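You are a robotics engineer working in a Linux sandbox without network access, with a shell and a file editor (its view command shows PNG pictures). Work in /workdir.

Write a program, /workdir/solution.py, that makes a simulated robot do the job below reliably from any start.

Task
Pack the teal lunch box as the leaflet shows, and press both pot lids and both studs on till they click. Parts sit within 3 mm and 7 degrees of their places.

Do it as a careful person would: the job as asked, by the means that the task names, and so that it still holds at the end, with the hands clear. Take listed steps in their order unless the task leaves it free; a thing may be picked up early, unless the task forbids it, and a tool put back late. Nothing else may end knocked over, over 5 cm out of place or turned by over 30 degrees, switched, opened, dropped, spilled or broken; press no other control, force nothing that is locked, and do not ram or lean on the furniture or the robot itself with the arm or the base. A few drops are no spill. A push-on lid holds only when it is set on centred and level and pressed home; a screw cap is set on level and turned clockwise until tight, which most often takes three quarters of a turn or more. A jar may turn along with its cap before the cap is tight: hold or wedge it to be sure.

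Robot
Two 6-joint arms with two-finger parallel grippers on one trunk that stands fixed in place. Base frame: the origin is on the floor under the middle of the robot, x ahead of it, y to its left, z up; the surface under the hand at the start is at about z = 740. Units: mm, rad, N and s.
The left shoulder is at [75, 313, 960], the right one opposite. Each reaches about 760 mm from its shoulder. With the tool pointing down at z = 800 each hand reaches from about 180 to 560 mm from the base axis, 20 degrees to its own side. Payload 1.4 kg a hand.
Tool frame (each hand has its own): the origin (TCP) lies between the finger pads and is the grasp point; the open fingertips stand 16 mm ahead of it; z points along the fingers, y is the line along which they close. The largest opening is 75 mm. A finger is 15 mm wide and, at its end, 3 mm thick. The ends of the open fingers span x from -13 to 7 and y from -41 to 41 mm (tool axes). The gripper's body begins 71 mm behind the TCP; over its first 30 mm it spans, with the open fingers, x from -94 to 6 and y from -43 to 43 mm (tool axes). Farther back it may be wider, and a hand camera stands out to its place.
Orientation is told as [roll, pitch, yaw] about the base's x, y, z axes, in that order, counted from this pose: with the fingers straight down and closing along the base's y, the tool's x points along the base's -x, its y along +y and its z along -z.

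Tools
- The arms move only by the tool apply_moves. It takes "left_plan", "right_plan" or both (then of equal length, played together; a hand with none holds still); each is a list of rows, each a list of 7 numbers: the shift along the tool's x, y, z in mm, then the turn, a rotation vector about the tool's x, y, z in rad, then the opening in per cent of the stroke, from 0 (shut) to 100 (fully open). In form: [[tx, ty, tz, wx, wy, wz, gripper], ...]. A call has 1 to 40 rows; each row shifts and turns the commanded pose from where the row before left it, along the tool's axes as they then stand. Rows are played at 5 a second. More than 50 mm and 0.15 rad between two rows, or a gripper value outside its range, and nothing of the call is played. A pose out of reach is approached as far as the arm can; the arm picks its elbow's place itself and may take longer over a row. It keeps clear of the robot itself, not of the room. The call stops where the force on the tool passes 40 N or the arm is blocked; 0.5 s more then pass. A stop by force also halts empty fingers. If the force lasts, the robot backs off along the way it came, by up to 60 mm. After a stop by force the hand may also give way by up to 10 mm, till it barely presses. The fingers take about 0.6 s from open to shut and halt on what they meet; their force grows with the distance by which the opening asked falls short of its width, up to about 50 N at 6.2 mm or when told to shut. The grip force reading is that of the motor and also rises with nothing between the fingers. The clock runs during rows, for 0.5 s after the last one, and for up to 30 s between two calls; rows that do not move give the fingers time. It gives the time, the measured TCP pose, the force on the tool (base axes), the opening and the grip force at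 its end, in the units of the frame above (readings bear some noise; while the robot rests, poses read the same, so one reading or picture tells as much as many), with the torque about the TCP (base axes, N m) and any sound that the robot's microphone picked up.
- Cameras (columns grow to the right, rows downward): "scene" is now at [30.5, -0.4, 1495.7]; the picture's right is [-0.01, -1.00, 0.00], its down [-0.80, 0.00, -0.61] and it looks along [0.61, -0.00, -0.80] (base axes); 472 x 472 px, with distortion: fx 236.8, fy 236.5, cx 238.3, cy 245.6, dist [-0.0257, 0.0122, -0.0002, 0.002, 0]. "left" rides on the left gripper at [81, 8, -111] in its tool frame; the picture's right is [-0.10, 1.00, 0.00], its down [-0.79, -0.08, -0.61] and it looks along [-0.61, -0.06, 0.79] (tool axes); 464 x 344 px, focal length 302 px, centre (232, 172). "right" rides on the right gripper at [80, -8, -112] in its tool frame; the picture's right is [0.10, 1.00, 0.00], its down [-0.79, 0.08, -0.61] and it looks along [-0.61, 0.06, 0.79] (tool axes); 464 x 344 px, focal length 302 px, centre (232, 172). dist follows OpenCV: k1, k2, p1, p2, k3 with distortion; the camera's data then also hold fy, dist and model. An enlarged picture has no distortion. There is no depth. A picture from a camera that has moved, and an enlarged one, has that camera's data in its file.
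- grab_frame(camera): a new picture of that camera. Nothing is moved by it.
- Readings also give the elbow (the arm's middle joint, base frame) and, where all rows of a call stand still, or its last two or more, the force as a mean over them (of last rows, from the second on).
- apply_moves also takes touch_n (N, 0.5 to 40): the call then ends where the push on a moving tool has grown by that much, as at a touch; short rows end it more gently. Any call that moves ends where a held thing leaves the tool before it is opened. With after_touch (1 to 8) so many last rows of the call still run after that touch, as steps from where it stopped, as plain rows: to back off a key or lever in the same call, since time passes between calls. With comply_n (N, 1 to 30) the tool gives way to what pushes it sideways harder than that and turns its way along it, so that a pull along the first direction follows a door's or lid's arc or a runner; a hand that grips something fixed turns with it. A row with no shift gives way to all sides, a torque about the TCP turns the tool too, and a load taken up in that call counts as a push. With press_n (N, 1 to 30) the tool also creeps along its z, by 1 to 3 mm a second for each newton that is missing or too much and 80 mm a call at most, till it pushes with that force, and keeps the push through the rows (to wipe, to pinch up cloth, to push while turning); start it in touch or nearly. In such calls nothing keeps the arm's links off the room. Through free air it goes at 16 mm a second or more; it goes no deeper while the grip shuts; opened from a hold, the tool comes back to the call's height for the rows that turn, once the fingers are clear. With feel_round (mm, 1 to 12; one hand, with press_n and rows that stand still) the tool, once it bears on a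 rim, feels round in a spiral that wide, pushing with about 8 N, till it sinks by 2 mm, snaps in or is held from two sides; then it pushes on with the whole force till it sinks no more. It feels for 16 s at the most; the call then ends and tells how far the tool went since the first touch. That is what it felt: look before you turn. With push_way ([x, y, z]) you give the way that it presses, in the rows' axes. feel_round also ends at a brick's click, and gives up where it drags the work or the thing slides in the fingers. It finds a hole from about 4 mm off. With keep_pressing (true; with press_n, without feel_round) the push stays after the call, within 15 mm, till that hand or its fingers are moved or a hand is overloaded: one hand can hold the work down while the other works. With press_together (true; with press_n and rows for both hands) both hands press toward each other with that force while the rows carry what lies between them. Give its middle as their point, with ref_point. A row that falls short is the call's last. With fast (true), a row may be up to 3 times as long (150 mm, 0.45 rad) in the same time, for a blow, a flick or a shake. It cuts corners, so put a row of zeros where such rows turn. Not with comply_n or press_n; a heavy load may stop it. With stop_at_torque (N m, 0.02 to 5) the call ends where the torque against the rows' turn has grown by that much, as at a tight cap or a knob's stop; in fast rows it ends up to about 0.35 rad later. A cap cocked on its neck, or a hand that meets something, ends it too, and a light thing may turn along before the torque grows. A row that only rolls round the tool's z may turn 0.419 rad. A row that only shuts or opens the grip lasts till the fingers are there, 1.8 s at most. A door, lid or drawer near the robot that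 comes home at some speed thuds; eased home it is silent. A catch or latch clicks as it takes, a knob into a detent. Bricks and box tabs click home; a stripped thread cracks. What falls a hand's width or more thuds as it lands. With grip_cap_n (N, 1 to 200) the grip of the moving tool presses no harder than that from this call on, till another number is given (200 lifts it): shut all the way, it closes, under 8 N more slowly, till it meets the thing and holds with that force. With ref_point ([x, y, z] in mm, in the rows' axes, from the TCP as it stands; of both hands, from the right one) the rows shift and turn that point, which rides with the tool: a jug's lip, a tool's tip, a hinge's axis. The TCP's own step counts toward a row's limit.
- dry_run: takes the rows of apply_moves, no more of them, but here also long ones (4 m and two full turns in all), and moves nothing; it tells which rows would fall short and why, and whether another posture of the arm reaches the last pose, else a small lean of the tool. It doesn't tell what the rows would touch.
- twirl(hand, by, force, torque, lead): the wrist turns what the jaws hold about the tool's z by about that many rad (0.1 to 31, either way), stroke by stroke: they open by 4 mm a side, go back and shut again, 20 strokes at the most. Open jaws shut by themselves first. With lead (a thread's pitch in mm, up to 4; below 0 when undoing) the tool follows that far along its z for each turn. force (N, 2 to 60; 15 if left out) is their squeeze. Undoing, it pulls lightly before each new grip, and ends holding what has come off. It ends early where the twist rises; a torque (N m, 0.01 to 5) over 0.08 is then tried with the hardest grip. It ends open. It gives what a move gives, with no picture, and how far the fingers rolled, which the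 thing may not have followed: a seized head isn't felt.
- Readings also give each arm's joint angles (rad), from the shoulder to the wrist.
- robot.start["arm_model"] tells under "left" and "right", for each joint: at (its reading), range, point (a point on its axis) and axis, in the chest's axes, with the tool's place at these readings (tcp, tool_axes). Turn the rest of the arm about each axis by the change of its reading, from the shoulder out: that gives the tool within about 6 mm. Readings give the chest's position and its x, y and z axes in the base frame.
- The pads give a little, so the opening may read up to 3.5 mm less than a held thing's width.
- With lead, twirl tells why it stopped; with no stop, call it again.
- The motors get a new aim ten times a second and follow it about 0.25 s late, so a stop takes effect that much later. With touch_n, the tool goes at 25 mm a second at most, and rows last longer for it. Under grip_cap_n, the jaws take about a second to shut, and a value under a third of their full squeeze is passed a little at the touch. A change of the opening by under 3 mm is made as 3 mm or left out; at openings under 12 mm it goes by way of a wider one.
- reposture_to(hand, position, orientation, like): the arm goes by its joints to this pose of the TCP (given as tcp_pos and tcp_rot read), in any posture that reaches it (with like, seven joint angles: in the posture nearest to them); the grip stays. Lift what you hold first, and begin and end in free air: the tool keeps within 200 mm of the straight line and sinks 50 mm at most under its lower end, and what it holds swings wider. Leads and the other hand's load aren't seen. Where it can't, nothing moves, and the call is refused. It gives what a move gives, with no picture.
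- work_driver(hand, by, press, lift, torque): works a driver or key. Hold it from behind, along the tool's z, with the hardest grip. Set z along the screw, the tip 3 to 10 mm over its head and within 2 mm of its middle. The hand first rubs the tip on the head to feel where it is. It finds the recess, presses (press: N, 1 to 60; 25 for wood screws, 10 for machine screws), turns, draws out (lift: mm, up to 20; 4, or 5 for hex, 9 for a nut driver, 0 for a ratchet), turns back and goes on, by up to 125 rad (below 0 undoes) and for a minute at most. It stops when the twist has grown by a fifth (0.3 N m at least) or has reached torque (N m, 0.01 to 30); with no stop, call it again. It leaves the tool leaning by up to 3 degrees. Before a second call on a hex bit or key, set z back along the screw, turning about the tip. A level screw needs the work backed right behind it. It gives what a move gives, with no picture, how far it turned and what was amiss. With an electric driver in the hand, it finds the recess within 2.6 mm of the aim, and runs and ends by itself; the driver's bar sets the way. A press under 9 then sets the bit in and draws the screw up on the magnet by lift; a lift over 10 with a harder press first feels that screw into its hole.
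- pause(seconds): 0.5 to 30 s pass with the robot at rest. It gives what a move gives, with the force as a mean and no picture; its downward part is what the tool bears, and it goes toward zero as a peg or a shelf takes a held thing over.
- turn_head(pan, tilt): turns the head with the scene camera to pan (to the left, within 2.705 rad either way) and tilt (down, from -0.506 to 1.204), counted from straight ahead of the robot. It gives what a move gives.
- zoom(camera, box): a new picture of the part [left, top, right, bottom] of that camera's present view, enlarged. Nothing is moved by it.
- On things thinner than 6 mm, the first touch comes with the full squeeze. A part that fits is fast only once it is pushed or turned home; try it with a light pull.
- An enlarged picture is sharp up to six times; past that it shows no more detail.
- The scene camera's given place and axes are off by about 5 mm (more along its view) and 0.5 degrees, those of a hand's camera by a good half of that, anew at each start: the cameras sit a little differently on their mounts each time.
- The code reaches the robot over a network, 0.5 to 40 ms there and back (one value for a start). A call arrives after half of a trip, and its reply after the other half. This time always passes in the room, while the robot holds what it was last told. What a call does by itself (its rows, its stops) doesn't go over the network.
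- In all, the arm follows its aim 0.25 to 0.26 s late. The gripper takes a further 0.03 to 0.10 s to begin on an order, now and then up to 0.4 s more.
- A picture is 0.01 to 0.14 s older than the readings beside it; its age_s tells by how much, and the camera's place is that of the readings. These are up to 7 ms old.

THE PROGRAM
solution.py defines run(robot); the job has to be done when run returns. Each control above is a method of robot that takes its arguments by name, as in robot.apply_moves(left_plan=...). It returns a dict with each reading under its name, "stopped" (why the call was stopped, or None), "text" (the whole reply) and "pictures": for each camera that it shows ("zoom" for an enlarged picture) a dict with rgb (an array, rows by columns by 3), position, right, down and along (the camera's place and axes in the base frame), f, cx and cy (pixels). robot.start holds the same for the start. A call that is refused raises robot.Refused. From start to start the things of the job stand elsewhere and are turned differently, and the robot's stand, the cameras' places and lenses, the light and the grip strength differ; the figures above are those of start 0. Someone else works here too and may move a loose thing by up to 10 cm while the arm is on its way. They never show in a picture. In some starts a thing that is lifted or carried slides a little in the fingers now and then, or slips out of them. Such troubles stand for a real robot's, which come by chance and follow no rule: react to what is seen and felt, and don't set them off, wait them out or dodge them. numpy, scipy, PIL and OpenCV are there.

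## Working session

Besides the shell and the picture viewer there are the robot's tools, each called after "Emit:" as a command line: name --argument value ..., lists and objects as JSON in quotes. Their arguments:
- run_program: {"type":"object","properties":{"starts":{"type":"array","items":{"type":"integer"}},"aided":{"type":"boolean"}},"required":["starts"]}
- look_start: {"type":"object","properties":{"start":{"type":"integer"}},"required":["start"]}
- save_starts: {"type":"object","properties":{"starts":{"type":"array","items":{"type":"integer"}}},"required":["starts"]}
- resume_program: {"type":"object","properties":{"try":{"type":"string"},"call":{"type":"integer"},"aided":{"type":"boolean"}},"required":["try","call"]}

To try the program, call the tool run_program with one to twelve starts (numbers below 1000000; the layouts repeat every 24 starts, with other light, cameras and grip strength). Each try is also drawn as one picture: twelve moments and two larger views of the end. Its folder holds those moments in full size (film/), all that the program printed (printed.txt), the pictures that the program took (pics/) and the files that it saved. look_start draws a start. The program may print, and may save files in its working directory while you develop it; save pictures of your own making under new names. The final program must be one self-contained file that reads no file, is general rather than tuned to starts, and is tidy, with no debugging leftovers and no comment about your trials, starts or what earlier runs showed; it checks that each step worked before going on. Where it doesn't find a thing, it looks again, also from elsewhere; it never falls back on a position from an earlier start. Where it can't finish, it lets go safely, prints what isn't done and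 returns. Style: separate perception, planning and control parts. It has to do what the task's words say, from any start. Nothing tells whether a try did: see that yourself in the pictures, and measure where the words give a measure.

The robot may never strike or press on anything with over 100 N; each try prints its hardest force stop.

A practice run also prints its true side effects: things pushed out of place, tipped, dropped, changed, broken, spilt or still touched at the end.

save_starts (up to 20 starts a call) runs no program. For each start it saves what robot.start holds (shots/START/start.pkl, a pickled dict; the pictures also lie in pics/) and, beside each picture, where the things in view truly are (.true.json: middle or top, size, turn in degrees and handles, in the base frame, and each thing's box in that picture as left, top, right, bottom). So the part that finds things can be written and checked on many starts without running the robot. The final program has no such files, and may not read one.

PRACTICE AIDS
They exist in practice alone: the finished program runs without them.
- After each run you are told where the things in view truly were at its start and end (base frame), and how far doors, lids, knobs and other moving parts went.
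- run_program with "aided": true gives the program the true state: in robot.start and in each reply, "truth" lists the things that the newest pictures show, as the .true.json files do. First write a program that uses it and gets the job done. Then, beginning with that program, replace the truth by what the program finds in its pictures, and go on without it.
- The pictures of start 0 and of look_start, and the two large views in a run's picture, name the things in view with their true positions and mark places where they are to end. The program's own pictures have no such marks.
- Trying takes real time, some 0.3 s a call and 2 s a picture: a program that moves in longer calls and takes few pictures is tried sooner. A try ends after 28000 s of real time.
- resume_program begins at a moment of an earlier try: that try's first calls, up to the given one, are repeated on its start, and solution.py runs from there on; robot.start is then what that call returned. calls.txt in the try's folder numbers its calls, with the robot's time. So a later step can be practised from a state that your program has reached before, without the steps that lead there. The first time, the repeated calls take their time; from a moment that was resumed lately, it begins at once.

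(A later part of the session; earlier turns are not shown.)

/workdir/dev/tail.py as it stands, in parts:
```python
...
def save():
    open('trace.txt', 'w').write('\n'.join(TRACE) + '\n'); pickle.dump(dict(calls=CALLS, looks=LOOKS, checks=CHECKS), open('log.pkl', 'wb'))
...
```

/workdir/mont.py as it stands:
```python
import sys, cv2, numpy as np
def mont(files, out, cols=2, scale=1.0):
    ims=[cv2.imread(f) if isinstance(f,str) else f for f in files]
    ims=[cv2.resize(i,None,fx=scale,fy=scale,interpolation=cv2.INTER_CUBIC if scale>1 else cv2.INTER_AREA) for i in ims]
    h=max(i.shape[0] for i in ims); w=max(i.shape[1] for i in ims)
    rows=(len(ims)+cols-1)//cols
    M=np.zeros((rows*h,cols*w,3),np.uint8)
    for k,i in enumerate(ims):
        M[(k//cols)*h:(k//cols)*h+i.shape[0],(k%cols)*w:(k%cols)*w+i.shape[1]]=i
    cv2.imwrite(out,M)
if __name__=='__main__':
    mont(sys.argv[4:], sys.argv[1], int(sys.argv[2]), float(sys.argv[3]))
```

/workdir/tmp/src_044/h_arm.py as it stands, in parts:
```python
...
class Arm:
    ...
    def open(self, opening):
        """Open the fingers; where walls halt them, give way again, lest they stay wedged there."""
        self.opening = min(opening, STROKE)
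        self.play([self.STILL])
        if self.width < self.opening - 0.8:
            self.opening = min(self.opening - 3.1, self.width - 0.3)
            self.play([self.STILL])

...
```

View /workdir/tmp/a.png

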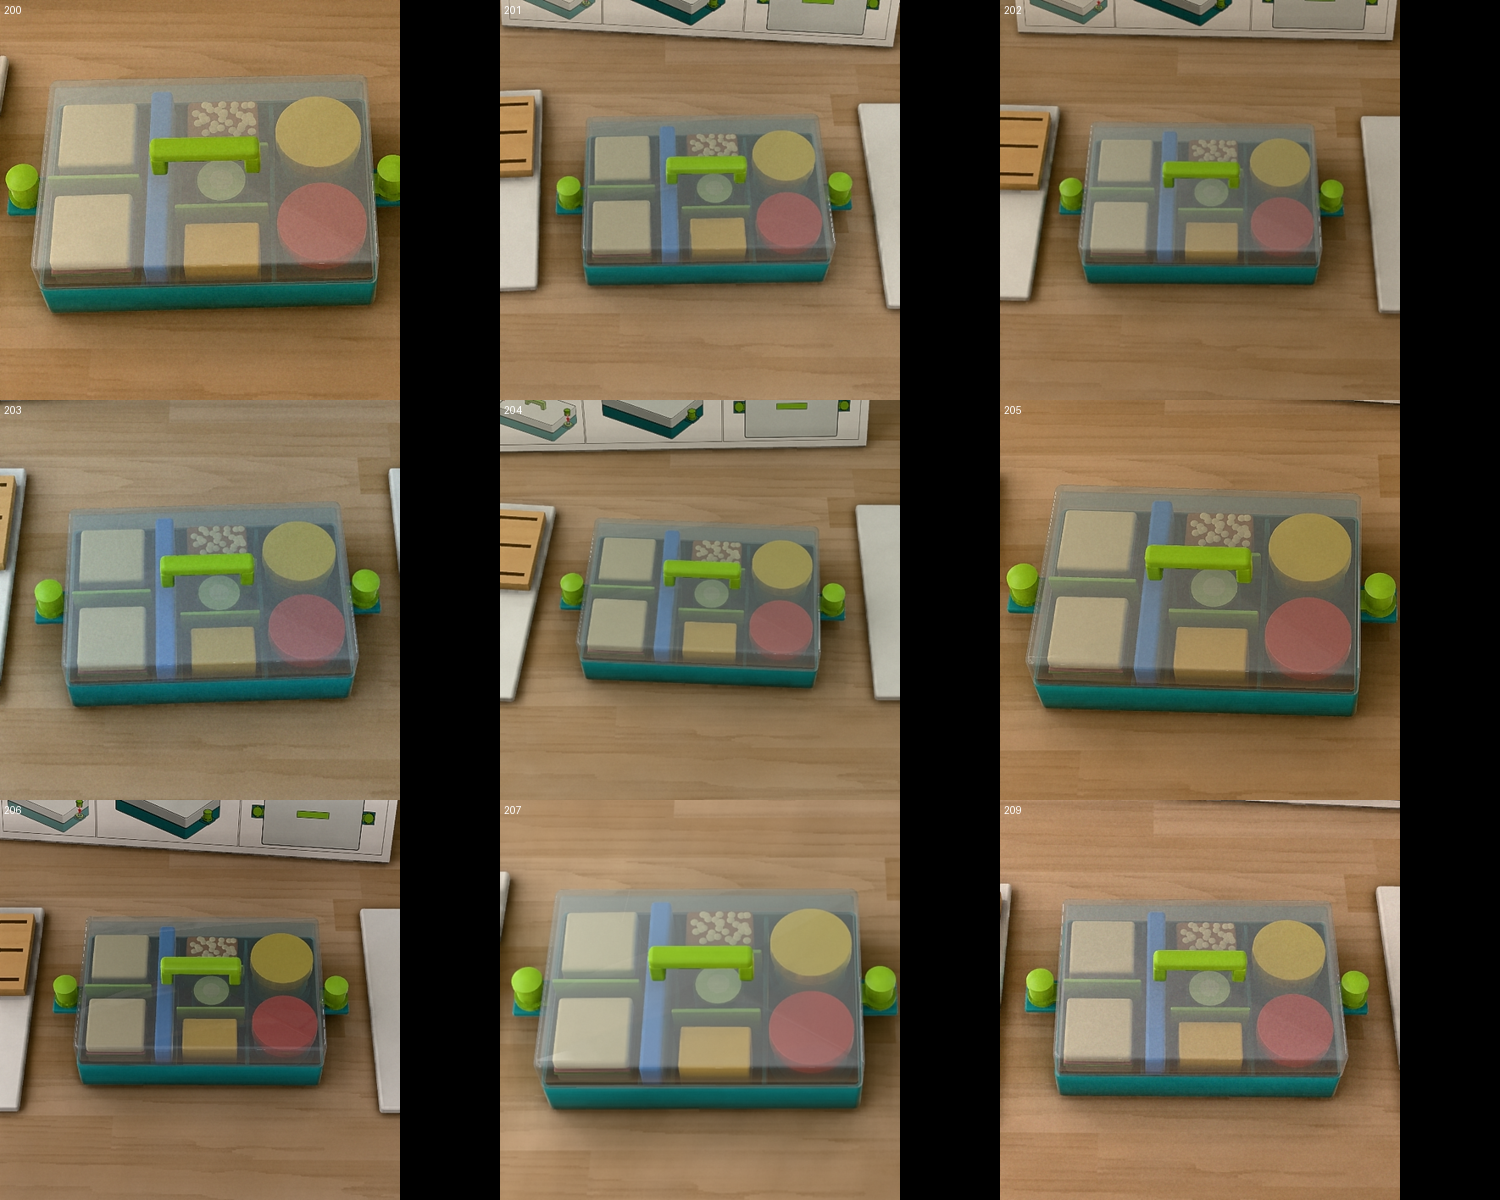

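```bash
cd /workdir; awk '$4!="apply_moves"{printf "%s:%s:%s ", $1,$2,substr($4,1,1)}' runs/044_start208/calls.txt | fold -w 220; echo; head -3 runs/044_start208/calls.txt; ls runs/044_start208/pics | grep png | sed 's/.png//' | tr '\n' ' ' | fold -w 220; echo; cat dev/sv4.py; cat dev/common.py; cat runs/044_start208/pics/706_left.json | head -c 900
```

```text
1:1.2:t 2:1.2:g 5:6.7:z 6:6.8:z 7:6.8:z 8:6.8:z 9:6.8:z 10:6.8:z 11:6.9:z 12:6.9:z 14:30.5:g 16:32.3:g 18:34.5:g 21:43.3:g 23:48.4:g 25:53.6:g 27:57.2:z 28:57.3:z 29:57.3:z 30:57.3:z 31:57.4:z 32:57.4:z 33:57.4:z 34:57.4
:z 36:61.6:g 38:64.3:g 40:67.1:g 48:74.1:g 50:76.1:g 53:78.0:g 61:84.6:g 65:89.8:z 67:93.2:g 76:100.7:g 78:102.9:g 81:104.6:g 90:112.0:g 94:117.9:z 96:121.6:g 104:128.4:g 106:130.8:g 109:132.5:g 117:139.0:g 121:145.1:z 1
23:148.8:g 132:157.1:g 134:161.0:g 137:163.1:g 151:178.0:g 153:181.3:g 165:194.4:g 167:197.6:g 171:201.5:g 173:204.2:g 175:205.8:g 179:210.9:z 181:214.6:g 191:223.8:g 193:227.4:g 196:230.2:g 198:232.2:g 200:233.8:g 205:2
41.1:z 207:246.0:g 216:258.5:g 218:263.4:g 221:266.9:g 224:270.1:g 226:272.3:g 228:274.5:g 230:276.7:g 232:278.9:g 236:286.1:z 238:291.3:g 245:301.6:g 247:307.1:g 250:310.2:g 252:313.1:g 256:318.7:z 258:322.4:g 265:329.8
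:g 267:332.7:g 270:335.0:g 272:337.8:g 274:340.1:g 276:342.5:g 280:349.0:z 282:353.3:g 293:363.1:g 295:366.0:g 298:368.9:g 300:371.3:g 304:377.3:z 306:381.4:g 313:390.7:g 315:393.4:g 318:396.4:g 320:399.7:g 322:402.2:g 3
24:405.0:g 326:407.6:g 328:410.3:g 332:416.9:z 334:420.1:g 342:429.5:g 347:438.0:z 348:438.0:z 349:438.0:z 350:438.1:z 351:438.1:z 352:438.1:z 353:438.1:z 354:438.1:z 355:452.2:z 356:452.2:z 357:452.3:z 358:452.3:z 359:4
52.3:z 360:452.4:z 361:452.4:z 362:452.4:z 364:469.0:g 366:480.0:g 368:485.8:z 369:485.8:z 370:485.8:z 371:485.9:z 372:485.9:z 373:485.9:z 374:485.9:z 375:486.0:z 377:505.8:g 379:518.6:g 381:527.1:g 383:537.1:g 385:551.5
:g 389:556.3:z 390:556.4:z 391:556.4:z 392:556.4:z 393:556.4:z 394:556.5:z 395:556.5:z 396:556.5:z 397:573.2:z 398:573.3:z 399:573.3:z 400:573.3:z 401:573.4:z 402:573.4:z 403:573.4:z 404:573.4:z 406:598.1:g 408:611.4:g 4
10:621.2:g 412:630.5:g 414:643.5:g 416:645.6:g 418:648.8:g 420:656.7:g 422:659.4:g 424:661.9:g 427:679.8:g 430:690.2:g 433:706.2:g 435:718.5:g 437:722.4:g 439:737.2:z 440:737.3:z 441:737.3:z 442:737.3:z 443:737.3:z 444:7
37.4:z 445:737.4:z 446:737.4:z 448:758.9:g 450:771.7:g 452:781.2:g 454:788.9:g 456:805.6:g 458:812.1:g 460:815.1:g 462:822.5:g 464:825.2:g 466:827.6:g 469:840.4:g 471:842.5:g 473:844.6:g 477:862.5:z 478:862.6:z 479:862.6
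:z 480:862.6:z 481:862.6:z 482:862.7:z 483:862.7:z 484:862.7:z 485:878.3:z 486:878.4:z 487:878.4:z 488:878.4:z 489:878.4:z 490:878.5:z 491:878.5:z 492:878.5:z 494:898.6:g 496:910.5:g 498:918.7:g 500:926.0:g 502:933.9:g 5
06:942.9:z 507:943.0:z 508:943.0:z 509:943.0:z 510:943.0:z 511:943.1:z 512:943.1:z 513:943.1:z 514:960.0:z 515:960.0:z 516:960.1:z 517:960.1:z 518:960.1:z 519:960.1:z 520:960.2:z 521:960.2:z 523:980.4:g 525:991.9:g 527:1
000.1:g 529:1007.0:g 531:1018.6:g 533:1020.8:g 535:1023.7:g 537:1031.4:g 539:1034.1:g 541:1036.5:g 544:1049.4:g 546:1057.1:g 548:1059.0:g 552:1077.5:z 553:1077.5:z 554:1077.5:z 555:1077.6:z 556:1077.6:z 557:1077.6:z 558:
1077.6:z 559:1077.7:z 560:1093.9:z 561:1094.0:z 562:1094.0:z 563:1094.0:z 564:1094.0:z 565:1094.0:z 566:1094.1:z 567:1094.1:z 569:1113.7:g 571:1125.5:g 573:1134.7:g 575:1139.6:g 577:1153.7:g 581:1163.2:z 582:1163.3:z 583
:1163.3:z 584:1163.3:z 585:1163.3:z 586:1163.4:z 587:1163.4:z 588:1163.4:z 589:1180.7:z 590:1180.7:z 591:1180.7:z 592:1180.7:z 593:1180.8:z 594:1180.8:z 595:1180.8:z 596:1180.8:z 598:1201.9:g 600:1214.6:g 602:1222.3:g 60
4:1232.9:g 606:1245.5:g 608:1247.6:g 610:1250.7:g 612:1259.6:g 614:1262.3:g 616:1264.7:g 619:1277.9:g 621:1287.6:g 623:1294.7:g 627:1311.5:z 628:1311.5:z 629:1311.5:z 630:1311.5:z 631:1311.5:z 632:1311.6:z 633:1311.6:z 6
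34:1311.6:z 635:1329.7:z 636:1329.7:z 637:1329.7:z 638:1329.8:z 639:1329.8:z 640:1329.8:z 641:1329.8:z 642:1329.9:z 644:1352.4:g 646:1363.5:g 648:1372.1:g 650:1379.0:g 652:1393.0:g 
1 1.2 s turn_head
2 1.2 s grab_frame
3 3.1 s apply_moves
000_left 000_right 000_scene 002_scene 006_zoom 007_zoom 008_zoom 009_zoom 010_zoom 011_zoom 012_zoom 013_zoom 016_right 018_right 020_right 024_left 027_left 030_left 032_zoom 033_zoom 034_zoom 035_zoom 036_zoom 037_zoo
m 038_zoom 039_zoom 042_left 044_left 047_left 056_left 058_left 062_left 071_left 076_zoom 078_left 089_left 091_left 094_left 104_left 109_zoom 112_left 121_left 123_left 126_left 135_left 140_zoom 142_left 152_left 15
4_left 158_left 173_left 176_left 189_left 191_left 195_left 198_left 200_left 204_zoom 206_left 217_left 220_left 223_left 225_left 227_left 233_zoom 235_left 245_left 247_left 250_left 254_left 256_left 258_left 260_le
ft 262_left 267_zoom 269_left 277_left 279_left 282_left 284_left 289_zoom 291_left 298_left 300_left 303_left 306_left 308_left 310_left 314_zoom 316_left 328_left 330_left 333_left 335_left 340_zoom 342_left 349_left 3
51_left 354_left 357_left 359_left 361_left 363_left 365_left 369_zoom 371_left 380_left 385_zoom 386_zoom 387_zoom 388_zoom 389_zoom 390_zoom 391_zoom 392_zoom 393_zoom 395_zoom 396_zoom 397_zoom 398_zoom 399_zoom 400_z
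oom 401_zoom 403_left 406_left 408_zoom 409_zoom 410_zoom 411_zoom 412_zoom 413_zoom 414_zoom 415_zoom 418_left 420_left 422_left 425_left 427_left 431_zoom 432_zoom 433_zoom 434_zoom 435_zoom 436_zoom 437_zoom 438_zoom 
439_zoom 441_zoom 442_zoom 443_zoom 444_zoom 445_zoom 446_zoom 447_zoom 449_left 452_left 454_left 456_left 458_left 461_left 463_left 465_left 467_left 469_left 473_right 476_left 479_right 482_right 484_right 486_zoom 
487_zoom 488_zoom 489_zoom 490_zoom 491_zoom 492_zoom 493_zoom 496_left 498_left 500_left 502_left 505_left 507_left 509_left 511_left 513_left 515_left 518_right 520_right 522_right 527_zoom 528_zoom 529_zoom 530_zoom 5
31_zoom 532_zoom 533_zoom 534_zoom 535_zoom 536_zoom 537_zoom 538_zoom 539_zoom 540_zoom 541_zoom 542_zoom 544_left 547_left 549_left 551_left 553_left 557_zoom 558_zoom 559_zoom 560_zoom 561_zoom 562_zoom 563_zoom 564_z
oom 565_zoom 567_zoom 568_zoom 569_zoom 570_zoom 571_zoom 572_zoom 573_zoom 575_left 577_left 579_left 581_left 584_left 586_left 588_left 590_left 592_left 594_left 597_right 599_right 601_right 606_zoom 607_zoom 608_zo
om 609_zoom 610_zoom 611_zoom 612_zoom 613_zoom 614_zoom 615_zoom 616_zoom 617_zoom 618_zoom 619_zoom 620_zoom 621_zoom 623_left 625_left 628_left 630_left 632_left 636_zoom 637_zoom 638_zoom 639_zoom 640_zoom 641_zoom 6
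42_zoom 643_zoom 644_zoom 645_zoom 646_zoom 647_zoom 648_zoom 649_zoom 650_zoom 651_zoom 654_left 656_left 658_left 660_left 662_left 664_left 666_left 668_left 670_left 672_left 676_right 678_right 680_right 684_zoom 68
5_zoom 686_zoom 687_zoom 688_zoom 689_zoom 690_zoom 691_zoom 692_zoom 693_zoom 694_zoom 695_zoom 696_zoom 697_zoom 698_zoom 699_zoom 702_left 704_left 706_left 708_left 710_left 
"""sv4.py RUN[:n] KINDNAME [qmin]: list the fits tried for a kind in a survey (absolute places)"""
from rp import *
import rp
name,_,n=sys.argv[1].partition(':');R=Run(name);n=int(n) if n else min(k for k in R.looks if R.looks[k]['hand']=='scene')
G=vars(rp);K=G[sys.argv[2]];bf=rp.best_fit;L=[]
def bf2(view,kind,T,spread,others,tries):
    f=bf(view,kind,T,spread,others,tries)
    if kind.name==K.name: L.append((tries,[k for k in 'LYING_LEVEL LEANING LYING_ANYHOW PERCHED SEATED NEARLY_SEATED'.split() if abs(G[k][2,2]-spread[2,2])<1e-6 and abs(G[k][3,3]-spread[3,3])<1e-9],T,f))
    return f
rp.best_fit=bf2;j,v=R.redo(n);seen=set()
for tries,nm,T,f in L:
    key=(tries,*(f.pose[:3,3]/4).round(),round(f.quality*20))
    if f.quality>float(sys.argv[3] if len(sys.argv)>3 else .4) and key not in seen: seen.add(key);print(tries,*nm,T[:3,3].round(),'->',f.pose[:3,3].round(),'up',f.pose[2,:3].round(1),'yaw %.0f'%np.degrees(np.arctan2(f.pose[1,0],f.pose[0,0])),'q %.2f n %d'%(f.quality,f.count))
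print([None if t.pose is None else t.pose[:3,3].round() for t in j.world.things if t.kind.name==K.name])
import sys,glob,json,pickle,os
sys.path.insert(0,'/workdir')
def load_src(*names,g=None):
    g=g if g is not None else {}
    for n in ('_head',)+names:
        f=f'/workdir/src/{n}.py'
        exec(compile(open(f).read(),f,'exec'),g)
    return g
import cv2, numpy as np
from scipy.optimize import least_squares
np.set_printoptions(precision=2,suppress=True,linewidth=220)
def old_pics(run):
    log=pickle.load(open(run+'/log.pkl','rb'))
    fs=sorted(f for f in glob.glob(run+'/pics/*.png') if not os.path.basename(f).startswith('000'))
    E=[e for e in log[1:] if e['pictures']]
    assert len(E)==len(fs),(len(E),len(fs))
    out=[]
    for e,f in zip(E,fs):
        d=dict(list(e['pictures'].values())[0]);d['rgb']=cv2.imread(f)[:,:,::-1].copy();d['camera']=e['kw']['camera'];d['state']=e['state'];d['file']=f;d['cmd']=e['cmd'];d['zoom']=e['call']=='zoom'
        out.append(d)
    return log,out
def new_pics(run):
    log=pickle.load(open(run+'/log.pkl','rb'))
    out=[]
    for e in log[1:]:
        if e['pictures']:
            d=dict(list(e['pictures'].values())[0]);d['camera']=e['kw']['camera'];d['state']=e['state'];d['cmd']=e['cmd'];d['zoom']=e['call']=='zoom';out.append(d)
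    return log,out
from mont import mont
def show(ims,out='/workdir/tmp/a.png',cols=3,scale=1.0,labels=None):
    L=[]
    for k,i in enumerate(ims):
        i=np.ascontiguousarray(i[:,:,::-1])
        if labels is not None: cv2.putText(i,str(labels[k]),(4,16),0,0.55,(255,0,255),2)
        L.append(i)
    mont(L,out,cols,scale)
{"position": [336.7, 517.1, 991.8], "right": [-0.4031, 0.9151, 0.014], "down": [0.758, 0.3252, 0.5653], "along": [0.5127, 0.2386, -0.8247], "f": 301.5, "cx": 232.0, "cy": 172.0, "age_s": 0.034}
```

```bash
cd /workdir; cat src/d_vision.py
```

```text
# ----------------------------------------------------------------------------------------------
# Perception: fitting a thing's outline to a picture
# ----------------------------------------------------------------------------------------------

TABLE_TINT = np.array([180.0, 140.0, 100.0])  # pictures are balanced so that the table has this colour
BRIGHTEST = 260.0  # then no channel of a thing's colour is above this, though a camera may cut it off far lower
OVERFLOWS = np.float32([(1, 0.6, 0), (0.5, 0.3, 0), (0, 0, 1)])  # shares of that lack, in warm colours and in blue
COLOURS = {  # hue (degrees), saturation and value, each as lowest, highest and the width of the fade beyond
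    "teal": ((162, 197, 12), (0.25, 1, 0.12), (0.06, 9, 0.04)),
    "blue": ((201, 224, 6), (0.3, 1, 0.12), (0.25, 9, 0.1)),
    "lime": ((61, 105, 7), (0.45, 1, 0.2), (0.25, 9, 0.1)),
    "green": ((58, 125, 8), (0.42, 1, 0.2), (0.05, 0.75, 0.15)),
    "pale": ((52, 100, 6), (0.13, 0.42, 0.06), (0.35, 9, 0.1)),
    "flesh": ((50, 73, 7), (0.13, 0.42, 0.4), (0.26, 9, 0.08)),
    "mint": ((70, 100, 6), (0.12, 0.33, 0.06), (0.75, 9, 0.1)),
    "red": ((-16, 16, 6), (0.4, 1, 0.2), (0.22, 9, 0.1)),
    "jam": ((-22, 8, 6), (0.4, 1, 0.2), (0.2, 9, 0.1)),
    "yellow": ((37, 54, 3), (0.52, 1, 0.16), (0.4, 9, 0.12)),
    "butter": ((34, 54, 2.5), (0.42, 0.6, 0.06), (0.9, 9, 0.08)),
    "brown": ((22, 34, 3), (0.72, 1, 0.14), (0.25, 0.9, 0.1)),
    "bread": ((34, 52, 3.5), (0.22, 0.68, 0.08), (0.4, 9, 0.1)),
    "crumb": ((34, 52, 2.5), (0.2, 0.42, 0.06), (0.7, 9, 0.1)),
    "glare": ((24, 50, 3), (0.17, 0.3, 0.04), (0.72, 9, 0.08)),
    "ham": ((-15, 20, 4), (0.3, 0.8, 0.1), (0.3, 1.1, 0.1)),
    "wood": ((26, 42, 4), (0.45, 0.9, 0.1), (0.35, 1.1, 0.1)),
    "white": ((-30, 330, 1), (0, 0.22, 0.07), (0.62, 9, 0.15)),
}


def window(x, low, high, fade):
    return np.clip((x - low) / fade + 1, 0, 1) * np.clip((high - x) / fade + 1, 0, 1)


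def likeness(rgb, colours):
    """How well (0 to 1) balanced colours fit any of the named ones."""
    hue, saturation, value = cv2.split(cv2.cvtColor(np.float32(rgb) / 255, cv2.COLOR_RGB2HSV))
    channels = (hue + 30) % 360 - 30, saturation, value
    return np.max([np.prod([window(x, *limits) for x, limits in zip(channels, COLOURS[colour])], axis=0)
                   for colour in colours.split()], axis=0)


@cache
def akin(colours, others):
    """Whether two sets of named colours can look the same."""
    return any(all(a[0] < b[1] and b[0] < a[1] for a, b in zip(COLOURS[one], COLOURS[other]))
               for one in colours.split() for other in others.split() if one in COLOURS and other in COLOURS)


def unveiled(profiles):
    """Rows of colours that are seen through the clear lid, as they would be without it."""
    return (profiles - 0.92 * profiles.min(axis=(1, 2), keepdims=True)) * 2.2


@dataclass(eq=False)
class View:
    """A picture without distortion, and where its camera is believed to be."""
    rgb: np.ndarray
    focal: float
    centre: np.ndarray
    pose: np.ndarray
    ceiling: np.ndarray = np.inf  # the colour at which its channels are cut off
    in_the_way: list = field(default_factory=list)  # the solids of the robot and its load, placed from the camera

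    @property
    def screens(self):
        return [(self.pose @ T, solid, colour) for T, solid, colour in self.in_the_way]

    def screen(self, solids):
        self.in_the_way += [(inverse(self.pose) @ T, solid, colour) for T, solid, colour in solids]

    @property
    def eye(self):
        return self.pose[:3, 3]

    def project(self, points):
        local = (points - self.eye) @ self.pose[:3, :3]
        return local[..., :2] / np.maximum(local[..., 2:], 1.0) * self.focal + self.centre, local[..., 2]

    def in_front(self, corners):
        """Of a convex piece, the part that lies in front of the camera."""
        depth = (corners - self.eye) @ self.pose[:3, 2] - 25.0
        front = depth > 0
        a, b = corners[front, None], corners[None, ~front]
        share = depth[front, None] / (depth[front, None] - depth[None, ~front])
        return np.vstack([corners[front], (a + (b - a) * share[..., None]).reshape(-1, 3)])

    def rays(self, pixels):
        """The steps along the pixels' lines of sight for one unit of depth."""
        flat = (np.asarray(pixels, float) - self.centre) / self.focal
        return flat @ self.pose[:3, :2].T + self.pose[:3, 2]

    def at_level(self, pixels, level):
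        rays = self.rays(pixels)
        return self.eye + rays * (level - self.eye[2]) / np.minimum(rays[..., 2:], -1e-3)

    def density(self, pixel):
        """Pixels to a millimetre, for a thing on the table that shows there."""
        return self.focal / self.project(self.at_level(pixel, TABLE + 20))[1]

    def covers(self, pixels, border=4):
        return ((pixels > border) & (pixels < np.array(self.rgb.shape[1::-1]) - border)).all(axis=-1)

    def sample(self, pixels):
        return cv2.remap(self.rgb, np.float32(pixels - 0.5), None, cv2.INTER_LINEAR, borderMode=cv2.BORDER_REPLICATE)

    def likeness(self, rgb, colours, pick=np.maximum):
        """The best (or worst) likeness of colours in this picture, as a channel that is cut off may be brighter."""
        match, lack = likeness(rgb, colours), (rgb > 0.97 * self.ceiling) * np.maximum(BRIGHTEST - self.ceiling, 0)
        cut = lack.any(axis=-1)
        if cut.any():
            match[cut] = pick.reduce([match[cut], *likeness(rgb[cut] + lack[cut] * OVERFLOWS[:, None], colours)])
        return match


def placed_solids(kind, T):
    return [(T, solid, colour) for solid, colour in kind.solids]


def robot_solids(pieces, T=np.eye(4)):
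    return [(T, Solid(piece), "robot") for piece in pieces]


def in_line(view, solids, middle, radius):
    """Those of the solids that may overlap a ball in the picture."""
    if not solids:
        return []
    offsets = np.array([T[:3, :3] @ solid.centre + T[:3, 3] for T, solid, _ in solids] + [middle]) - view.eye
    sizes = np.array([solid.radius for _, solid, _ in solids] + [radius]) + 20
    cones = np.arcsin(np.minimum(sizes / np.linalg.norm(offsets, axis=1), 1))
    apart = np.arccos(np.clip(unit(offsets[:-1]) @ unit(offsets[-1]), -1, 1))
    return list(itertools.compress(solids, apart < cones[:-1] + cones[-1]))


def first_met(view, solids, points, margin=0.0, clear=False):
    """The colour of the first opaque (or clear) solid on each line of sight, and its distance over the point's."""
    colours, shares = np.full(len(points), "", object), np.full(len(points), np.inf)
    rays = unit(points - view.eye)
    for T, solid, colour in (item for item in solids if (item[2] == "clear") == clear):
        offset = apply(T, solid.centre) - view.eye
        near = np.flatnonzero(offset @ offset - (rays @ offset) ** 2 < (solid.radius + margin + 1) ** 2)
        if len(near):
            back = inverse(T)
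            share = solid.entry(apply(back, view.eye), apply(back, points[near]), margin)
            first = share < shares[near]
            colours[near[first]], shares[near[first]] = colour, share[first]
    return colours, shares


def contour(view, corners, spacing):
    """Points along the outline of a convex piece as the camera sees it, and their outward normals in the picture."""
    corners = view.in_front(corners)
    pixels, depth = view.project(corners)
    hull = cv2.convexHull(np.float32(pixels), returnPoints=False).ravel() if len(corners) else []
    if len(hull) < 3:
        return np.zeros((0, 3)), np.zeros((0, 2))
    following = np.roll(hull, -1)
    sides = pixels[following] - pixels[hull]
    lengths = np.linalg.norm(sides, axis=1)
    ends = np.cumsum(lengths)
    run = np.arange(spacing / 2, ends[-1], spacing)
    side = np.searchsorted(ends, run)
    a, b, share = hull[side], following[side], 1 - (ends[side] - run) / lengths[side]
    share = (share * depth[a] / (share * depth[a] + (1 - share) * depth[b]))[:, None]
    return corners[a] * (1 - share) + corners[b] * share, unit(sides[side, ::-1] * (1, -1))


class Edges:
    """The edge points that a thing in a given pose should show, and what the picture has across each of them."""

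    def __init__(self, view, kind, T, others, coarse=False):
        self.view = view
        scale = view.focal / max(view.project(T[:3, 3])[1], 50.0)
        spacing = np.clip(kind.radius * scale / 12, 2.5, 7.0)
        outlines = [(*contour(view, apply(T, corners), spacing), colour, style)
                    for corners, colour, style in kind.outlines if style in ("outer", "crease") or not coarse]
        points, normals = (np.vstack([outline[k] for outline in outlines]) for k in (0, 1))
        colours, styles = (np.repeat([outline[k] for outline in outlines], [len(o[0]) for o in outlines])
                           for k in (2, 3))
        pixels, depth = view.project(points)
        outer = styles == "outer"
        beside = view.eye + view.rays(pixels + 0.8 * normals * outer[:, None]) * (depth[:, None] - 1.5)
        keep, blends = view.covers(pixels), np.zeros(len(points), bool)  # blends: a like colour lies behind
        own, screens = placed_solids(kind, T), view.screens
        for solids, margin in ((screens, 1.5), (own, -0.2), (others, 0.3)):
            met, share = first_met(view, solids, beside[keep], margin)
            blends[keep] |= outer[keep] & np.fromiter(map(akin, met, colours[keep]), bool)
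            keep[keep] = (share > 1) & ~((met == colours[keep]) & outer[keep] & (solids is own))
        keep &= ~blends | (colours != PEEL)
        if len({colour for _, colour in kind.solids}) > 1:  # a piece of which a mere sliver shows has no clear edge
            met, _ = first_met(view, own, view.eye + view.rays(pixels - 3 * normals)[keep])
            keep[keep] = met == colours[keep]
        self.pixels, self.normals, self.colours, self.styles, self.blends = (
            a[keep] for a in (pixels, normals, colours, styles, blends))
        self.veiled = first_met(view, screens + own + others, beside[keep], clear=True)[1] < 1
        self.scale, self.blank = scale, None  # blank: too dark or too bright to tell, once it is measured
        across = self.normals @ view.pose[:3, :2].T
        lean = np.sum(self.normals * (self.pixels - view.centre), axis=1, keepdims=True) / view.focal
        gradient = (across - lean * view.pose[:3, 2]) * view.focal / depth[keep, None]
        self.jacobian = np.c_[gradient, np.cross(points[keep] - T[:3, 3], gradient)]  # pixels per nudge of T

    def __len__(self):
        return len(self.pixels)

    def measure(self, reach):
        """Offsets across each edge point (pixels), and how much each of them looks like that edge (0 to 1)."""
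        steps = np.arange(-int(2 * reach) - 7, int(2 * reach) + 8) / 2
        lines = self.pixels[:, None] + steps[:, None] * self.normals[:, None]
        along = self.normals[:, None, ::-1] * (1, -1)
        profile = sum(self.view.sample(lines + k * along) for k in (-1.2, 0, 1.2)) / 3
        near = profile[:, len(steps) // 2 - 6:len(steps) // 2 + 7]
        self.blank = (near < 50).all(axis=(1, 2)) | (near > 0.97 * self.view.ceiling).all(axis=(1, 2))
        profile[self.veiled] = unveiled(profile[self.veiled])
        slope = 2 * gaussian_filter1d(profile, 1.4, axis=1, order=1)
        inner, outer = (sum(np.roll(profile, way * k, axis=1) for k in (3, 4, 5, 6)) / 4 for way in (1, -1))
        strength, match = np.linalg.norm(slope, axis=2), np.zeros(profile.shape[:2])
        for colour, style in set(zip(self.colours, self.styles)):
            rows = (self.colours == colour) & (self.styles == style)
            if colour == "black":
                match[rows] = window(inner[rows].max(2) / (outer[rows].max(2) + 1), 0, 0.62, 0.15) * window(
                    np.ptp(inner[rows], axis=2), 0, 45, 15) * window(outer[rows].max(2), 70, 999, 25)
                continue
            beyond = colour.replace("bread", "crumb")  # shaded wood is like bread
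            inside = self.view.likeness(inner[rows], colour)
            outside = self.view.likeness(outer[rows], beyond, np.minimum if style == "outer" else np.maximum)
            if style == "outer":
                match[rows] = inside * (1 - np.where(self.blends[rows, None], 0.3, 0.8) * outside)
            elif style == "crease":
                match[rows] = inside
            else:
                match[rows] = inside * outside
                strength[rows] = np.maximum(slope[rows].sum(axis=2) * (-0.55 if style == "bright" else 0.55), 0)
        before, after = np.roll(strength, 1, axis=1), np.roll(strength, -1, axis=1)
        peak = (strength >= before) & (strength > after)
        offsets = steps + 0.25 * (before - after) / np.minimum(before - 2 * strength + after, -1e-6) * peak
        score = peak * match * window(strength, 5, 999, 3.5) * (0.6 + 0.4 * np.minimum(strength / 25, 1))
        return offsets[:, 7:-7], score[:, 7:-7]


@dataclass(eq=False)
class Fit:
    """A pose fitted to a picture. The picture's cost of a nudge x of it is x.information.x - 2 pull.x."""
    pose: np.ndarray
    quality: float = 0.0  # the share of its edge points that the picture bears out
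    count: int = 0
    information: np.ndarray = None
    pull: np.ndarray = None
    surprise: float = 0.0  # its squared distance from the expected pose, in deviations

    @property
    def support(self):
        """The edge points that it explains beyond chance, less a toll for being unlikely."""
        return (self.quality - 0.2) * self.count - 4 * np.log1p(self.surprise / 4)

    @property
    def sound(self):
        """Whether it is taken for the thing; the more edge points, the smaller a share of them will do."""
        return self.quality > min(0.5, 0.33 + 17 / (self.count + 1))


def fit_outline(view, kind, expected, spread, others, start=None):
    """The likeliest pose of a thing, given the picture and a prior of that mean and covariance."""
    T, stiffness = expected if start is None else start, np.linalg.inv(spread)
    others, reach = in_line(view, others, T[:3, 3], kind.radius), None
    for _ in range(6):
        edges = Edges(view, kind, T, others, coarse=reach is None or reach > 6)
        if len(edges) < 10:
            return Fit(T, count=len(edges))
        J, rows = edges.jacobian, np.arange(len(edges))
        finest = max(1.5, 0.7 * edges.scale)
        reach = reach or np.clip(2.5 * np.sqrt(np.sum(J @ spread * J, axis=1).mean()), 2 * finest, 24)
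        offsets, score = edges.measure(reach + 1)
        step, drift = np.zeros(6), difference(T, expected)
        for width in np.maximum(reach * np.array([0.7, 0.55, 0.4, 0.3]), 0.6 * finest):
            misses = offsets - (J @ step)[:, None]
            best = (score * np.exp(-0.5 * (misses / width) ** 2)).argmax(axis=1)
            offset, miss, found = offsets[rows, best], misses[rows, best], score[rows, best]
            weight = found / (1 + (2 * miss / width) ** 2) / (0.7 * width) ** 2
            information = J.T @ (J * weight[:, None])
            step = np.linalg.solve(information + stiffness, J.T @ (weight * offset) - stiffness @ drift)
        T, miss = nudged(T, step), offset - J @ step
        if reach <= finest:
            break
        reach = max(reach / 2, finest)
    borne_out = window(found, 0.35, 1, 0.25) * window(np.abs(miss), 0, 0.45 * finest, 0.45 * finest)
    share = np.where(edges.blank, 0.15, np.where(edges.blends | (edges.styles != "outer"), 0.4, 1.0))
    drift = difference(T, expected)
    return Fit(T, borne_out @ share / (share.sum() + 3), len(edges), information, J.T @ (weight * miss),
               drift @ stiffness @ drift)


def best_fit(view, kind, expected, spread, others, tries):
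    """Fit from the expected pose and, while that leaves doubt, from so many other likely poses."""
    best, chance = fit_outline(view, kind, expected, spread, others), np.random.default_rng(0)
    for k in range(tries if best.count >= 10 else 0):
        if best.quality < 0.8:
            start = nudged(best.pose if k % 2 else expected, chance.multivariate_normal(np.zeros(6), 0.4 * spread))
            best = max(best, fit_outline(view, kind, expected, spread, others, start), key=lambda fit: fit.support)
    return best


def oats(rgb):
    """Above zero if the colours on a flapjack's face show the oats."""
    return 0.75 - likeness(rgb, "brown").mean()


def groove(rgb):
    """Above zero if the colours on rings about a rim show a hollow: shade within it, and a brighter edge."""
    light, chroma = rgb.sum(axis=2) + 1, np.ptp(rgb, axis=2) + 10
    shade = 1 - light[1:9].min(axis=0) / light[0]
    edge = (1 - np.minimum.accumulate(chroma[1:]) / chroma[1:]).max(axis=0)
    return np.median(shade) + min(np.median(edge), 0.12) - 0.15


def bore(rgb):
    """Above zero if the colours on rings about the middle of a face show a hole."""
    light = rgb.sum(axis=2) + 1
    return 0.85 - light[:3].mean() / np.median(light[3:])


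def marked(view, kind, T, others):
    """Above zero if the picture shows the mark on one end of a thing where it is in that pose; zero if it is hidden."""
    test, least = {FLAPJACK: (oats, 0.2), STUD: (bore, 0.3)}.get(kind, (groove, 0.4))  # how squarely it must show
    points = apply(T, kind.mark)
    pixels, _ = view.project(points)
    seen = view.covers(pixels).all(axis=0) & (first_met(view, view.screens + others, points[-1], 1.0)[1] > 1)
    facing = unit(points.mean(axis=(0, 1)) - T[:3, 3]) @ unit(view.eye - T[:3, 3])
    return test(view.sample(pixels)[:, seen]) if facing > least and seen.mean() > 0.5 else 0.0


def right_way_round(view, kind, T, others):
    """T, or T turned end for end, whichever the picture shows by the mark."""
    return T if kind.mark is None else max(T, T @ spin(EX, 180), key=lambda U: marked(view, kind, U, others))


def silhouette(view, kind, T, shape, origin=(0, 0), scale=1.0, own=False):
    """A mask of the thing in a part of the picture; with own, less the wooden pieces."""
    mask = np.zeros(shape, np.uint8)
    for corners, colour, style in kind.outlines:
        pixels, _ = view.project(view.in_front(apply(T, corners)))
        if style == "outer" and len(pixels) and np.ptp(corners, axis=0).all():
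            hull = cv2.convexHull(np.int32(((pixels - origin) * scale - 0.5) * 8))
            cv2.fillConvexPoly(mask, hull, int(not own or colour != "wood"), shift=3)
    return mask


def blobs_of(view, kind, evidence):
    """Patches in a map of a thing's colours that are large enough for it, as their middles and half sizes."""
    mask = cv2.morphologyEx(np.uint8(evidence > 0.5), cv2.MORPH_OPEN, np.ones((3, 3), np.uint8))
    _, labels, stats, middles = cv2.connectedComponentsWithStats(mask)
    for label, (left, top, width, height, area) in enumerate(stats[1:], 1):
        density = view.density(middles[label])
        least = 0.25 * np.prod(sorted(kind.size)[:2]) * density ** 2
        if area > least:
            pixels = np.argwhere(labels[top:top + height, left:left + width] == label)[:, ::-1]
            parts = np.ceil(np.array([width, height]) / (3.2 * kind.radius * density))  # one that is too large is split
            cells = np.int32(pixels * parts / (width, height)) @ (1, 1000)
            for part in (pixels[cells == cell] + (left, top) for cell in np.unique(cells)):
                if len(part) > least:
                    yield (part.min(axis=0) + part.max(axis=0)) / 2, np.ptp(part, axis=0) / 2


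class Patch:
    """The part of a map of a thing's colours about one blob, to be matched with the thing's silhouettes."""

    def __init__(self, view, kind, evidence, middle, extent):
        self.view, self.kind, self.middle, density = view, kind, middle, view.density(middle)
        self.scale = min(1.0, 44 / (np.sqrt(np.prod(sorted(kind.size)[1:])) * density))
        self.half = int(1.25 * kind.radius * density * self.scale) + 4
        size = np.int32(2 * (extent * self.scale + 1.3 * self.half)) + 1
        self.origin = middle - size / 2 / self.scale
        M = np.c_[np.eye(2) * self.scale, -self.origin * self.scale + (self.scale - 1) / 2]
        self.map = cv2.warpAffine(cv2.blur(evidence, (int(1 / self.scale + 0.5),) * 2), M, tuple(size))

    def match(self, turned, ground):
        """How well the thing matches in that turn, and its pose on the ground where it matches best."""
        view, half, height = self.view, self.half, self.kind.standing(turned, 0)[2, 3]
        spot = view.at_level(self.middle, ground(view.at_level(self.middle, TABLE + height)) + height)
        inside = silhouette(view, self.kind, pose(turned[:3, :3], spot), (2 * half,) * 2,
                            self.middle - half / self.scale, self.scale, own=True)
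        around = cv2.dilate(inside, np.ones((7, 7), np.uint8)) - inside
        template = np.float32(inside / max(inside.sum(), 1) - 0.8 * around / max(around.sum(), 1))
        _, score, _, corner = cv2.minMaxLoc(cv2.matchTemplate(self.map, template, cv2.TM_CCORR))
        pixel = self.origin + (np.array(corner) + half) / self.scale
        return score, pose(turned[:3, :3], view.at_level(pixel, ground(view.at_level(pixel, spot[2])) + height))

    def best(self, turns, ground, count):
        """The best matches among those turns that are unlike each other, as (score, pose)."""
        found = []
        for score, T in sorted((self.match(turned, ground) for turned in turns), key=lambda match: -match[0]):
            if score > 0.15 and len(found) < count and all(gap(T, self.kind.likest(U, T))[1] > 25 for _, U in found):
                found.append((score, T))
        return found

    def resting(self, rests, ground):
        """The best matches for each of those ways of resting."""
        kind, found = self.kind, []
        for rest in rests:
            span = 360 / kind.sides if abs(rest[2, 2]) > 0.5 else 180 if kind.two_way else 360
            found += self.best([spin(EZ, yaw) @ rest for yaw in np.arange(0, span, 10 if span > 20 else 20)], ground, 2)
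        return found
```

```bash
cd /workdir; python3 - <<'E'
from PIL import Image, ImageDraw
import glob
names='380_left 403_left 406_left 418_left 420_left 422_left 425_left 427_left 463_left 465_left 467_left 469_left'.split()
W=Image.new('RGB',(464*4,344*3))
for k,n in enumerate(names):
    im=Image.open(f'runs/044_start208/pics/{n}.png').convert('RGB'); d=ImageDraw.Draw(im); d.text((4,4),n,fill='magenta')
    W.paste(im,((k%4)*464,(k//4)*344))
W.save('tmp/a.png')
E
cat dev/rp.py; cat src/h_arm.py
```

```text
"""replay tools: rp.py RUN n n ... [redo] -> overlay of looks in tmp/a.png"""
from dbg import *
load_src(*[os.path.basename(f)[:-3] for f in sorted(glob.glob('/workdir/src/[a-z]_*.py'))],g=globals())
exec(open('/workdir/dev/tail.py').read())
class Run:
    def __init__(s,name):
        s.dir='/workdir/runs/'+name;s.log=pickle.load(open(s.dir+'/log.pkl','rb'));s.calls={c['n']:c for c in s.log['calls']};s.looks=s.log['looks']
        s.files=sorted(f for f in glob.glob(s.dir+'/pics/*.png') if not os.path.basename(f).startswith('000'));s.files.sort(key=lambda f:int(os.path.basename(f).split('_')[0]))
        if s.files[-1].endswith('scene.png') and len(s.files)<40: s.files.pop()
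        ns=[n for n,c in s.calls.items() if c['pictures']];s.file=dict(zip(ns,s.files[-len(ns):]))
    def reply(s,n):
        c=dict(s.calls[n]);c['pictures']={k:{**p,'rgb':cv2.imread(s.file[n])[:,:,::-1].copy()} for k,p in c['pictures'].items()};return c
    def job(s,n,which='state'):
        class Fake:
            Refused=RuntimeError;start=None;t=0;truth=None
            def __getattr__(f,name):
                def call(**kw): f.n+=1;r=s.reply(f.n);f.truth=r.get('truth');return r
                return call
        f=Fake();f.n=n-1
        return restore(f,s.looks[n][which] if n in s.looks and which!='check' else s.log['checks'][n])
    def redo(s,n):
        j=s.job(n);h=s.looks[n]['hand']
        if 'thing' in s.looks[n]: j.eyes.inspect(j.world.things[s.looks[n]['thing']]);v=j.eyes.last
        elif h=='scene':
            got=[];old=j.eyes.enlarged;j.eyes.enlarged=lambda *a: got.append(old(*a)) or got[-1];j.eyes.survey();v=got[0]
        else: j.eyes.look(j.arms[h],**{x:j.arms.get(y,y) for x,y in s.looks[n]['k'].items()});v=j.eyes.last
        return j,v
    def overlay(s,n,scale=1):
        j,v=s.redo(n);h=s.looks[n]['hand'];W=j.world;items=[(t.kind,t.pose,W.solids(but=t)) for t in W.known()]
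        im=draw(v,items,globals(),scale)
        if h!='scene':
            a=j.arms[h];tool=v.pose@inverse(a.mount.eye)
            if a.load is not None or s.looks[n]['k'].get('gauge'):
                v2=View(im.astype(np.float32) if scale==1 else cv2.resize(im,None,fx=1/scale,fy=1/scale,interpolation=cv2.INTER_AREA).astype(np.float32),v.focal,v.centre,v.pose);v2.rgb=v.rgb
                if a.load is not None: v2.in_the_way=v.in_the_way[:-len(a.load.kind.solids)];it=(a.load.kind,tool@a.load.grip,W.solids())
                else: it=(FINGERTIPS,tool,[])
                i2=draw(v2,[it],globals(),scale);base=draw(v2,[],globals(),scale);m=(i2!=base).any(2);im[m]=i2[m]
        return im
if __name__=='__main__':
    R=Run(sys.argv[1]);ns=[int(a) for a in sys.argv[2:] if a.isdigit()];o=dict(a.split('=') for a in sys.argv[2:] if '=' in a)
    show([R.reply(n)['pictures'].popitem()[1]['rgb'] if 'raw' in sys.argv else R.overlay(n,int(o.get('s',1))) for n in ns],cols=int(o.get('c',3)),labels=ns)
    if 'v' in sys.argv: print('\n'.join(TRACE))


# ----------------------------------------------------------------------------------------------
# Control: one arm
# ----------------------------------------------------------------------------------------------

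class Trouble(Exception):
    """A step went otherwise than planned."""


class Arm:
    """Moves one tool to true poses."""

    STILL = np.zeros(6)

    def __init__(self, robot, hand):
        self.robot, self.hand, self.load, self.opening = robot, hand, None, STROKE
        self.clicked = self.dropped = False  # since the fingers were shut
        self.note(robot.start)
        self.aim, self.doubt = self.reading, 1.0  # the commanded pose, and its variance over that of the arm's lag
        self.given_eye = inverse(self.reading) @ given_pose(robot.start["pictures"][hand])
        self.mount = ArmMount(hand, self.given_eye)
        side = 1 if hand == "left" else -1
        self.park = shift(190, 520 * side, 1020) @ spin(EZ, 35 * side) @ pose(DOWN)

    def note(self, reply):
        R = Rotation.from_euler("xyz", reply[self.hand + "_tcp_rot"]).as_matrix()
        self.reading, self.width = pose(R @ DOWN, reply[self.hand + "_tcp_pos"]), reply[self.hand + "_gripper_width"]
        self.force = reply[self.hand + "_ft_force"]
        self.clicked |= any(sound in str(reply.get("heard")) for sound in ("snap", "click"))
        self.dropped |= "left the tool" in str(reply.get("stopped"))

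    @property
    def pose(self):
        return self.mount.tool(self.mount.kinematics.joints(self.reading))

    @property
    def gape(self):
        """How far the fingers are apart; the pads give a little on what they hold."""
        return self.width + (self.load is not None)

    def play(self, steps, free=False, **options):
        """Run steps of the tool at the present opening. In free air, the readings tell where the aim lies."""
        for first in range(0, len(steps), 40):
            rows = [[*map(float, step), float(100 * self.opening / STROKE)] for step in steps[first:first + 40]]
            try:
                reply = self.robot.apply_moves(**{self.hand + "_plan": rows}, **options)
            except self.robot.Refused as refusal:
                raise Trouble(f"a move was refused: {refusal}") from refusal
            self.note(reply)
            for row in rows:
                self.aim = self.aim @ nudged(np.eye(4), np.array(row[:6]))
            if reply["stopped"] or gap(self.aim, self.reading)[0] > (15 if free else 70):
                self.aim, self.doubt = self.reading, 9.0
            elif free:
                gain = self.doubt / (self.doubt + 1)
                self.aim, self.doubt = between(self.aim, self.reading, gain), gain + 0.15
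            if reply["stopped"] and not options:
                raise Trouble(f"the {self.hand} arm was stopped: {reply['stopped']}")
            if "out of reach" in reply["text"]:
                self.aim, self.doubt = self.reading, 9.0
                raise Trouble(f"the {self.hand} arm does not reach there")
        return reply

    def move(self, *stretches, stride=45.0, rest=0, free=True):
        """Pass through stretches of poses, each in even rows of at most stride mm."""
        path = [self.aim]
        for stretch in stretches:
            poses = path[-1:] + [self.mount.reading(T) for T in stretch]
            lengths = [max(gap(A, B)[0] / stride, gap(A, B)[1] / 7.5) + 1e-6 for A, B in itertools.pairwise(poses)]
            run = np.r_[0, np.cumsum(lengths)]
            if run[-1] > 0.05 or stretch is stretches[-1]:
                marks = np.linspace(0, run[-1], 1 + int(np.ceil(run[-1])))[1:]
                for index in np.interp(marks, run, np.arange(len(poses))):
                    before = min(int(index), len(poses) - 2)
                    path.append(between(poses[before], poses[before + 1], index - before))
        steps = [difference(inverse(A) @ B, np.eye(4)) for A, B in itertools.pairwise(path)]
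        return self.play(steps + [self.STILL] * rest, free)

    def lowest(self, T):
        """The points of the load, or else of the pads, that are lowest with the tool at T."""
        if self.load is None:
            return np.array([(x, y * self.gape, PINCH) for x in (-10, 10) for y in (-0.5, 0.5)])
        points = apply(self.load.grip, self.load.kind.corners)
        heights = apply(T, points)[:, 2]
        return points[heights < heights.min() + 4]

    def lag(self, T):
        """Where the lowest points are, from where T has them."""
        points = self.lowest(T)
        return apply(self.pose, points) - apply(T, points)

    def miss(self, T, height_counts=0.5):
        return np.linalg.norm(self.lag(T) * (1, 1, height_counts), axis=1).max()

    def height(self, T):
        return self.lag(T)[:, 2].mean()

    def settle(self, T, tolerance, stride=25.0):
        """Go straight to a pose, and correct until the readings are within the tolerance."""
        for _ in range(4):
            if self.miss(T) < tolerance:
                break
            self.move([T], stride=stride)

    def hop(self, T, free=True):
        """Come down on a near pose from above: the joints stick on a short way, and after they have borne a push."""
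        self.move([raised(T, 9)], [T], stride=8, free=free)

    def lower(self, T, level, entry):
        """Go down from a level over T, in short steps about the entry. Tells whether the load got well in."""
        while level > -1 and self.height(T) < level + (5.5 if self.force[2] > 3 else 9):
            step = min(11 if level < entry - 10 and self.height(T) < level + 3 else 4, level + 2)
            level -= step
            self.move([raised(T, level)], stride=step / 1.9, free=False)
        return self.height(T) < max(3.5, 0.37 * entry)

    def open(self, opening):
        """Open the fingers; where walls halt them, give way again, lest they stay wedged there."""
        self.opening = min(opening, STROKE)
        self.play([self.STILL])
        if self.width < self.opening - 0.8:
            self.opening = min(self.opening - 3.1, self.width - 0.3)
            self.play([self.STILL])

    def shut(self, squeeze):
        self.opening, self.clicked, self.dropped = 0.0, False, False
        self.play([self.STILL], grip_cap_n=squeeze)
        self.play([self.STILL])

    def press(self, T):
        """Bear down below T, harder step by step, till something clicks; then ease off. Tells whether it clicked."""
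        with contextlib.suppress(Trouble):  # a stop by force ends the push
            for depth in (*range(4, 24, 4), *range(26, 60, 6)):
                if not self.clicked and self.force[2] < 30:
                    self.move([raised(T, -depth)], stride=2 + depth // 24, free=False)
        self.move([raised(T, max(self.height(T), 0) + 0.5)], stride=8, free=False)
        return self.clicked
```

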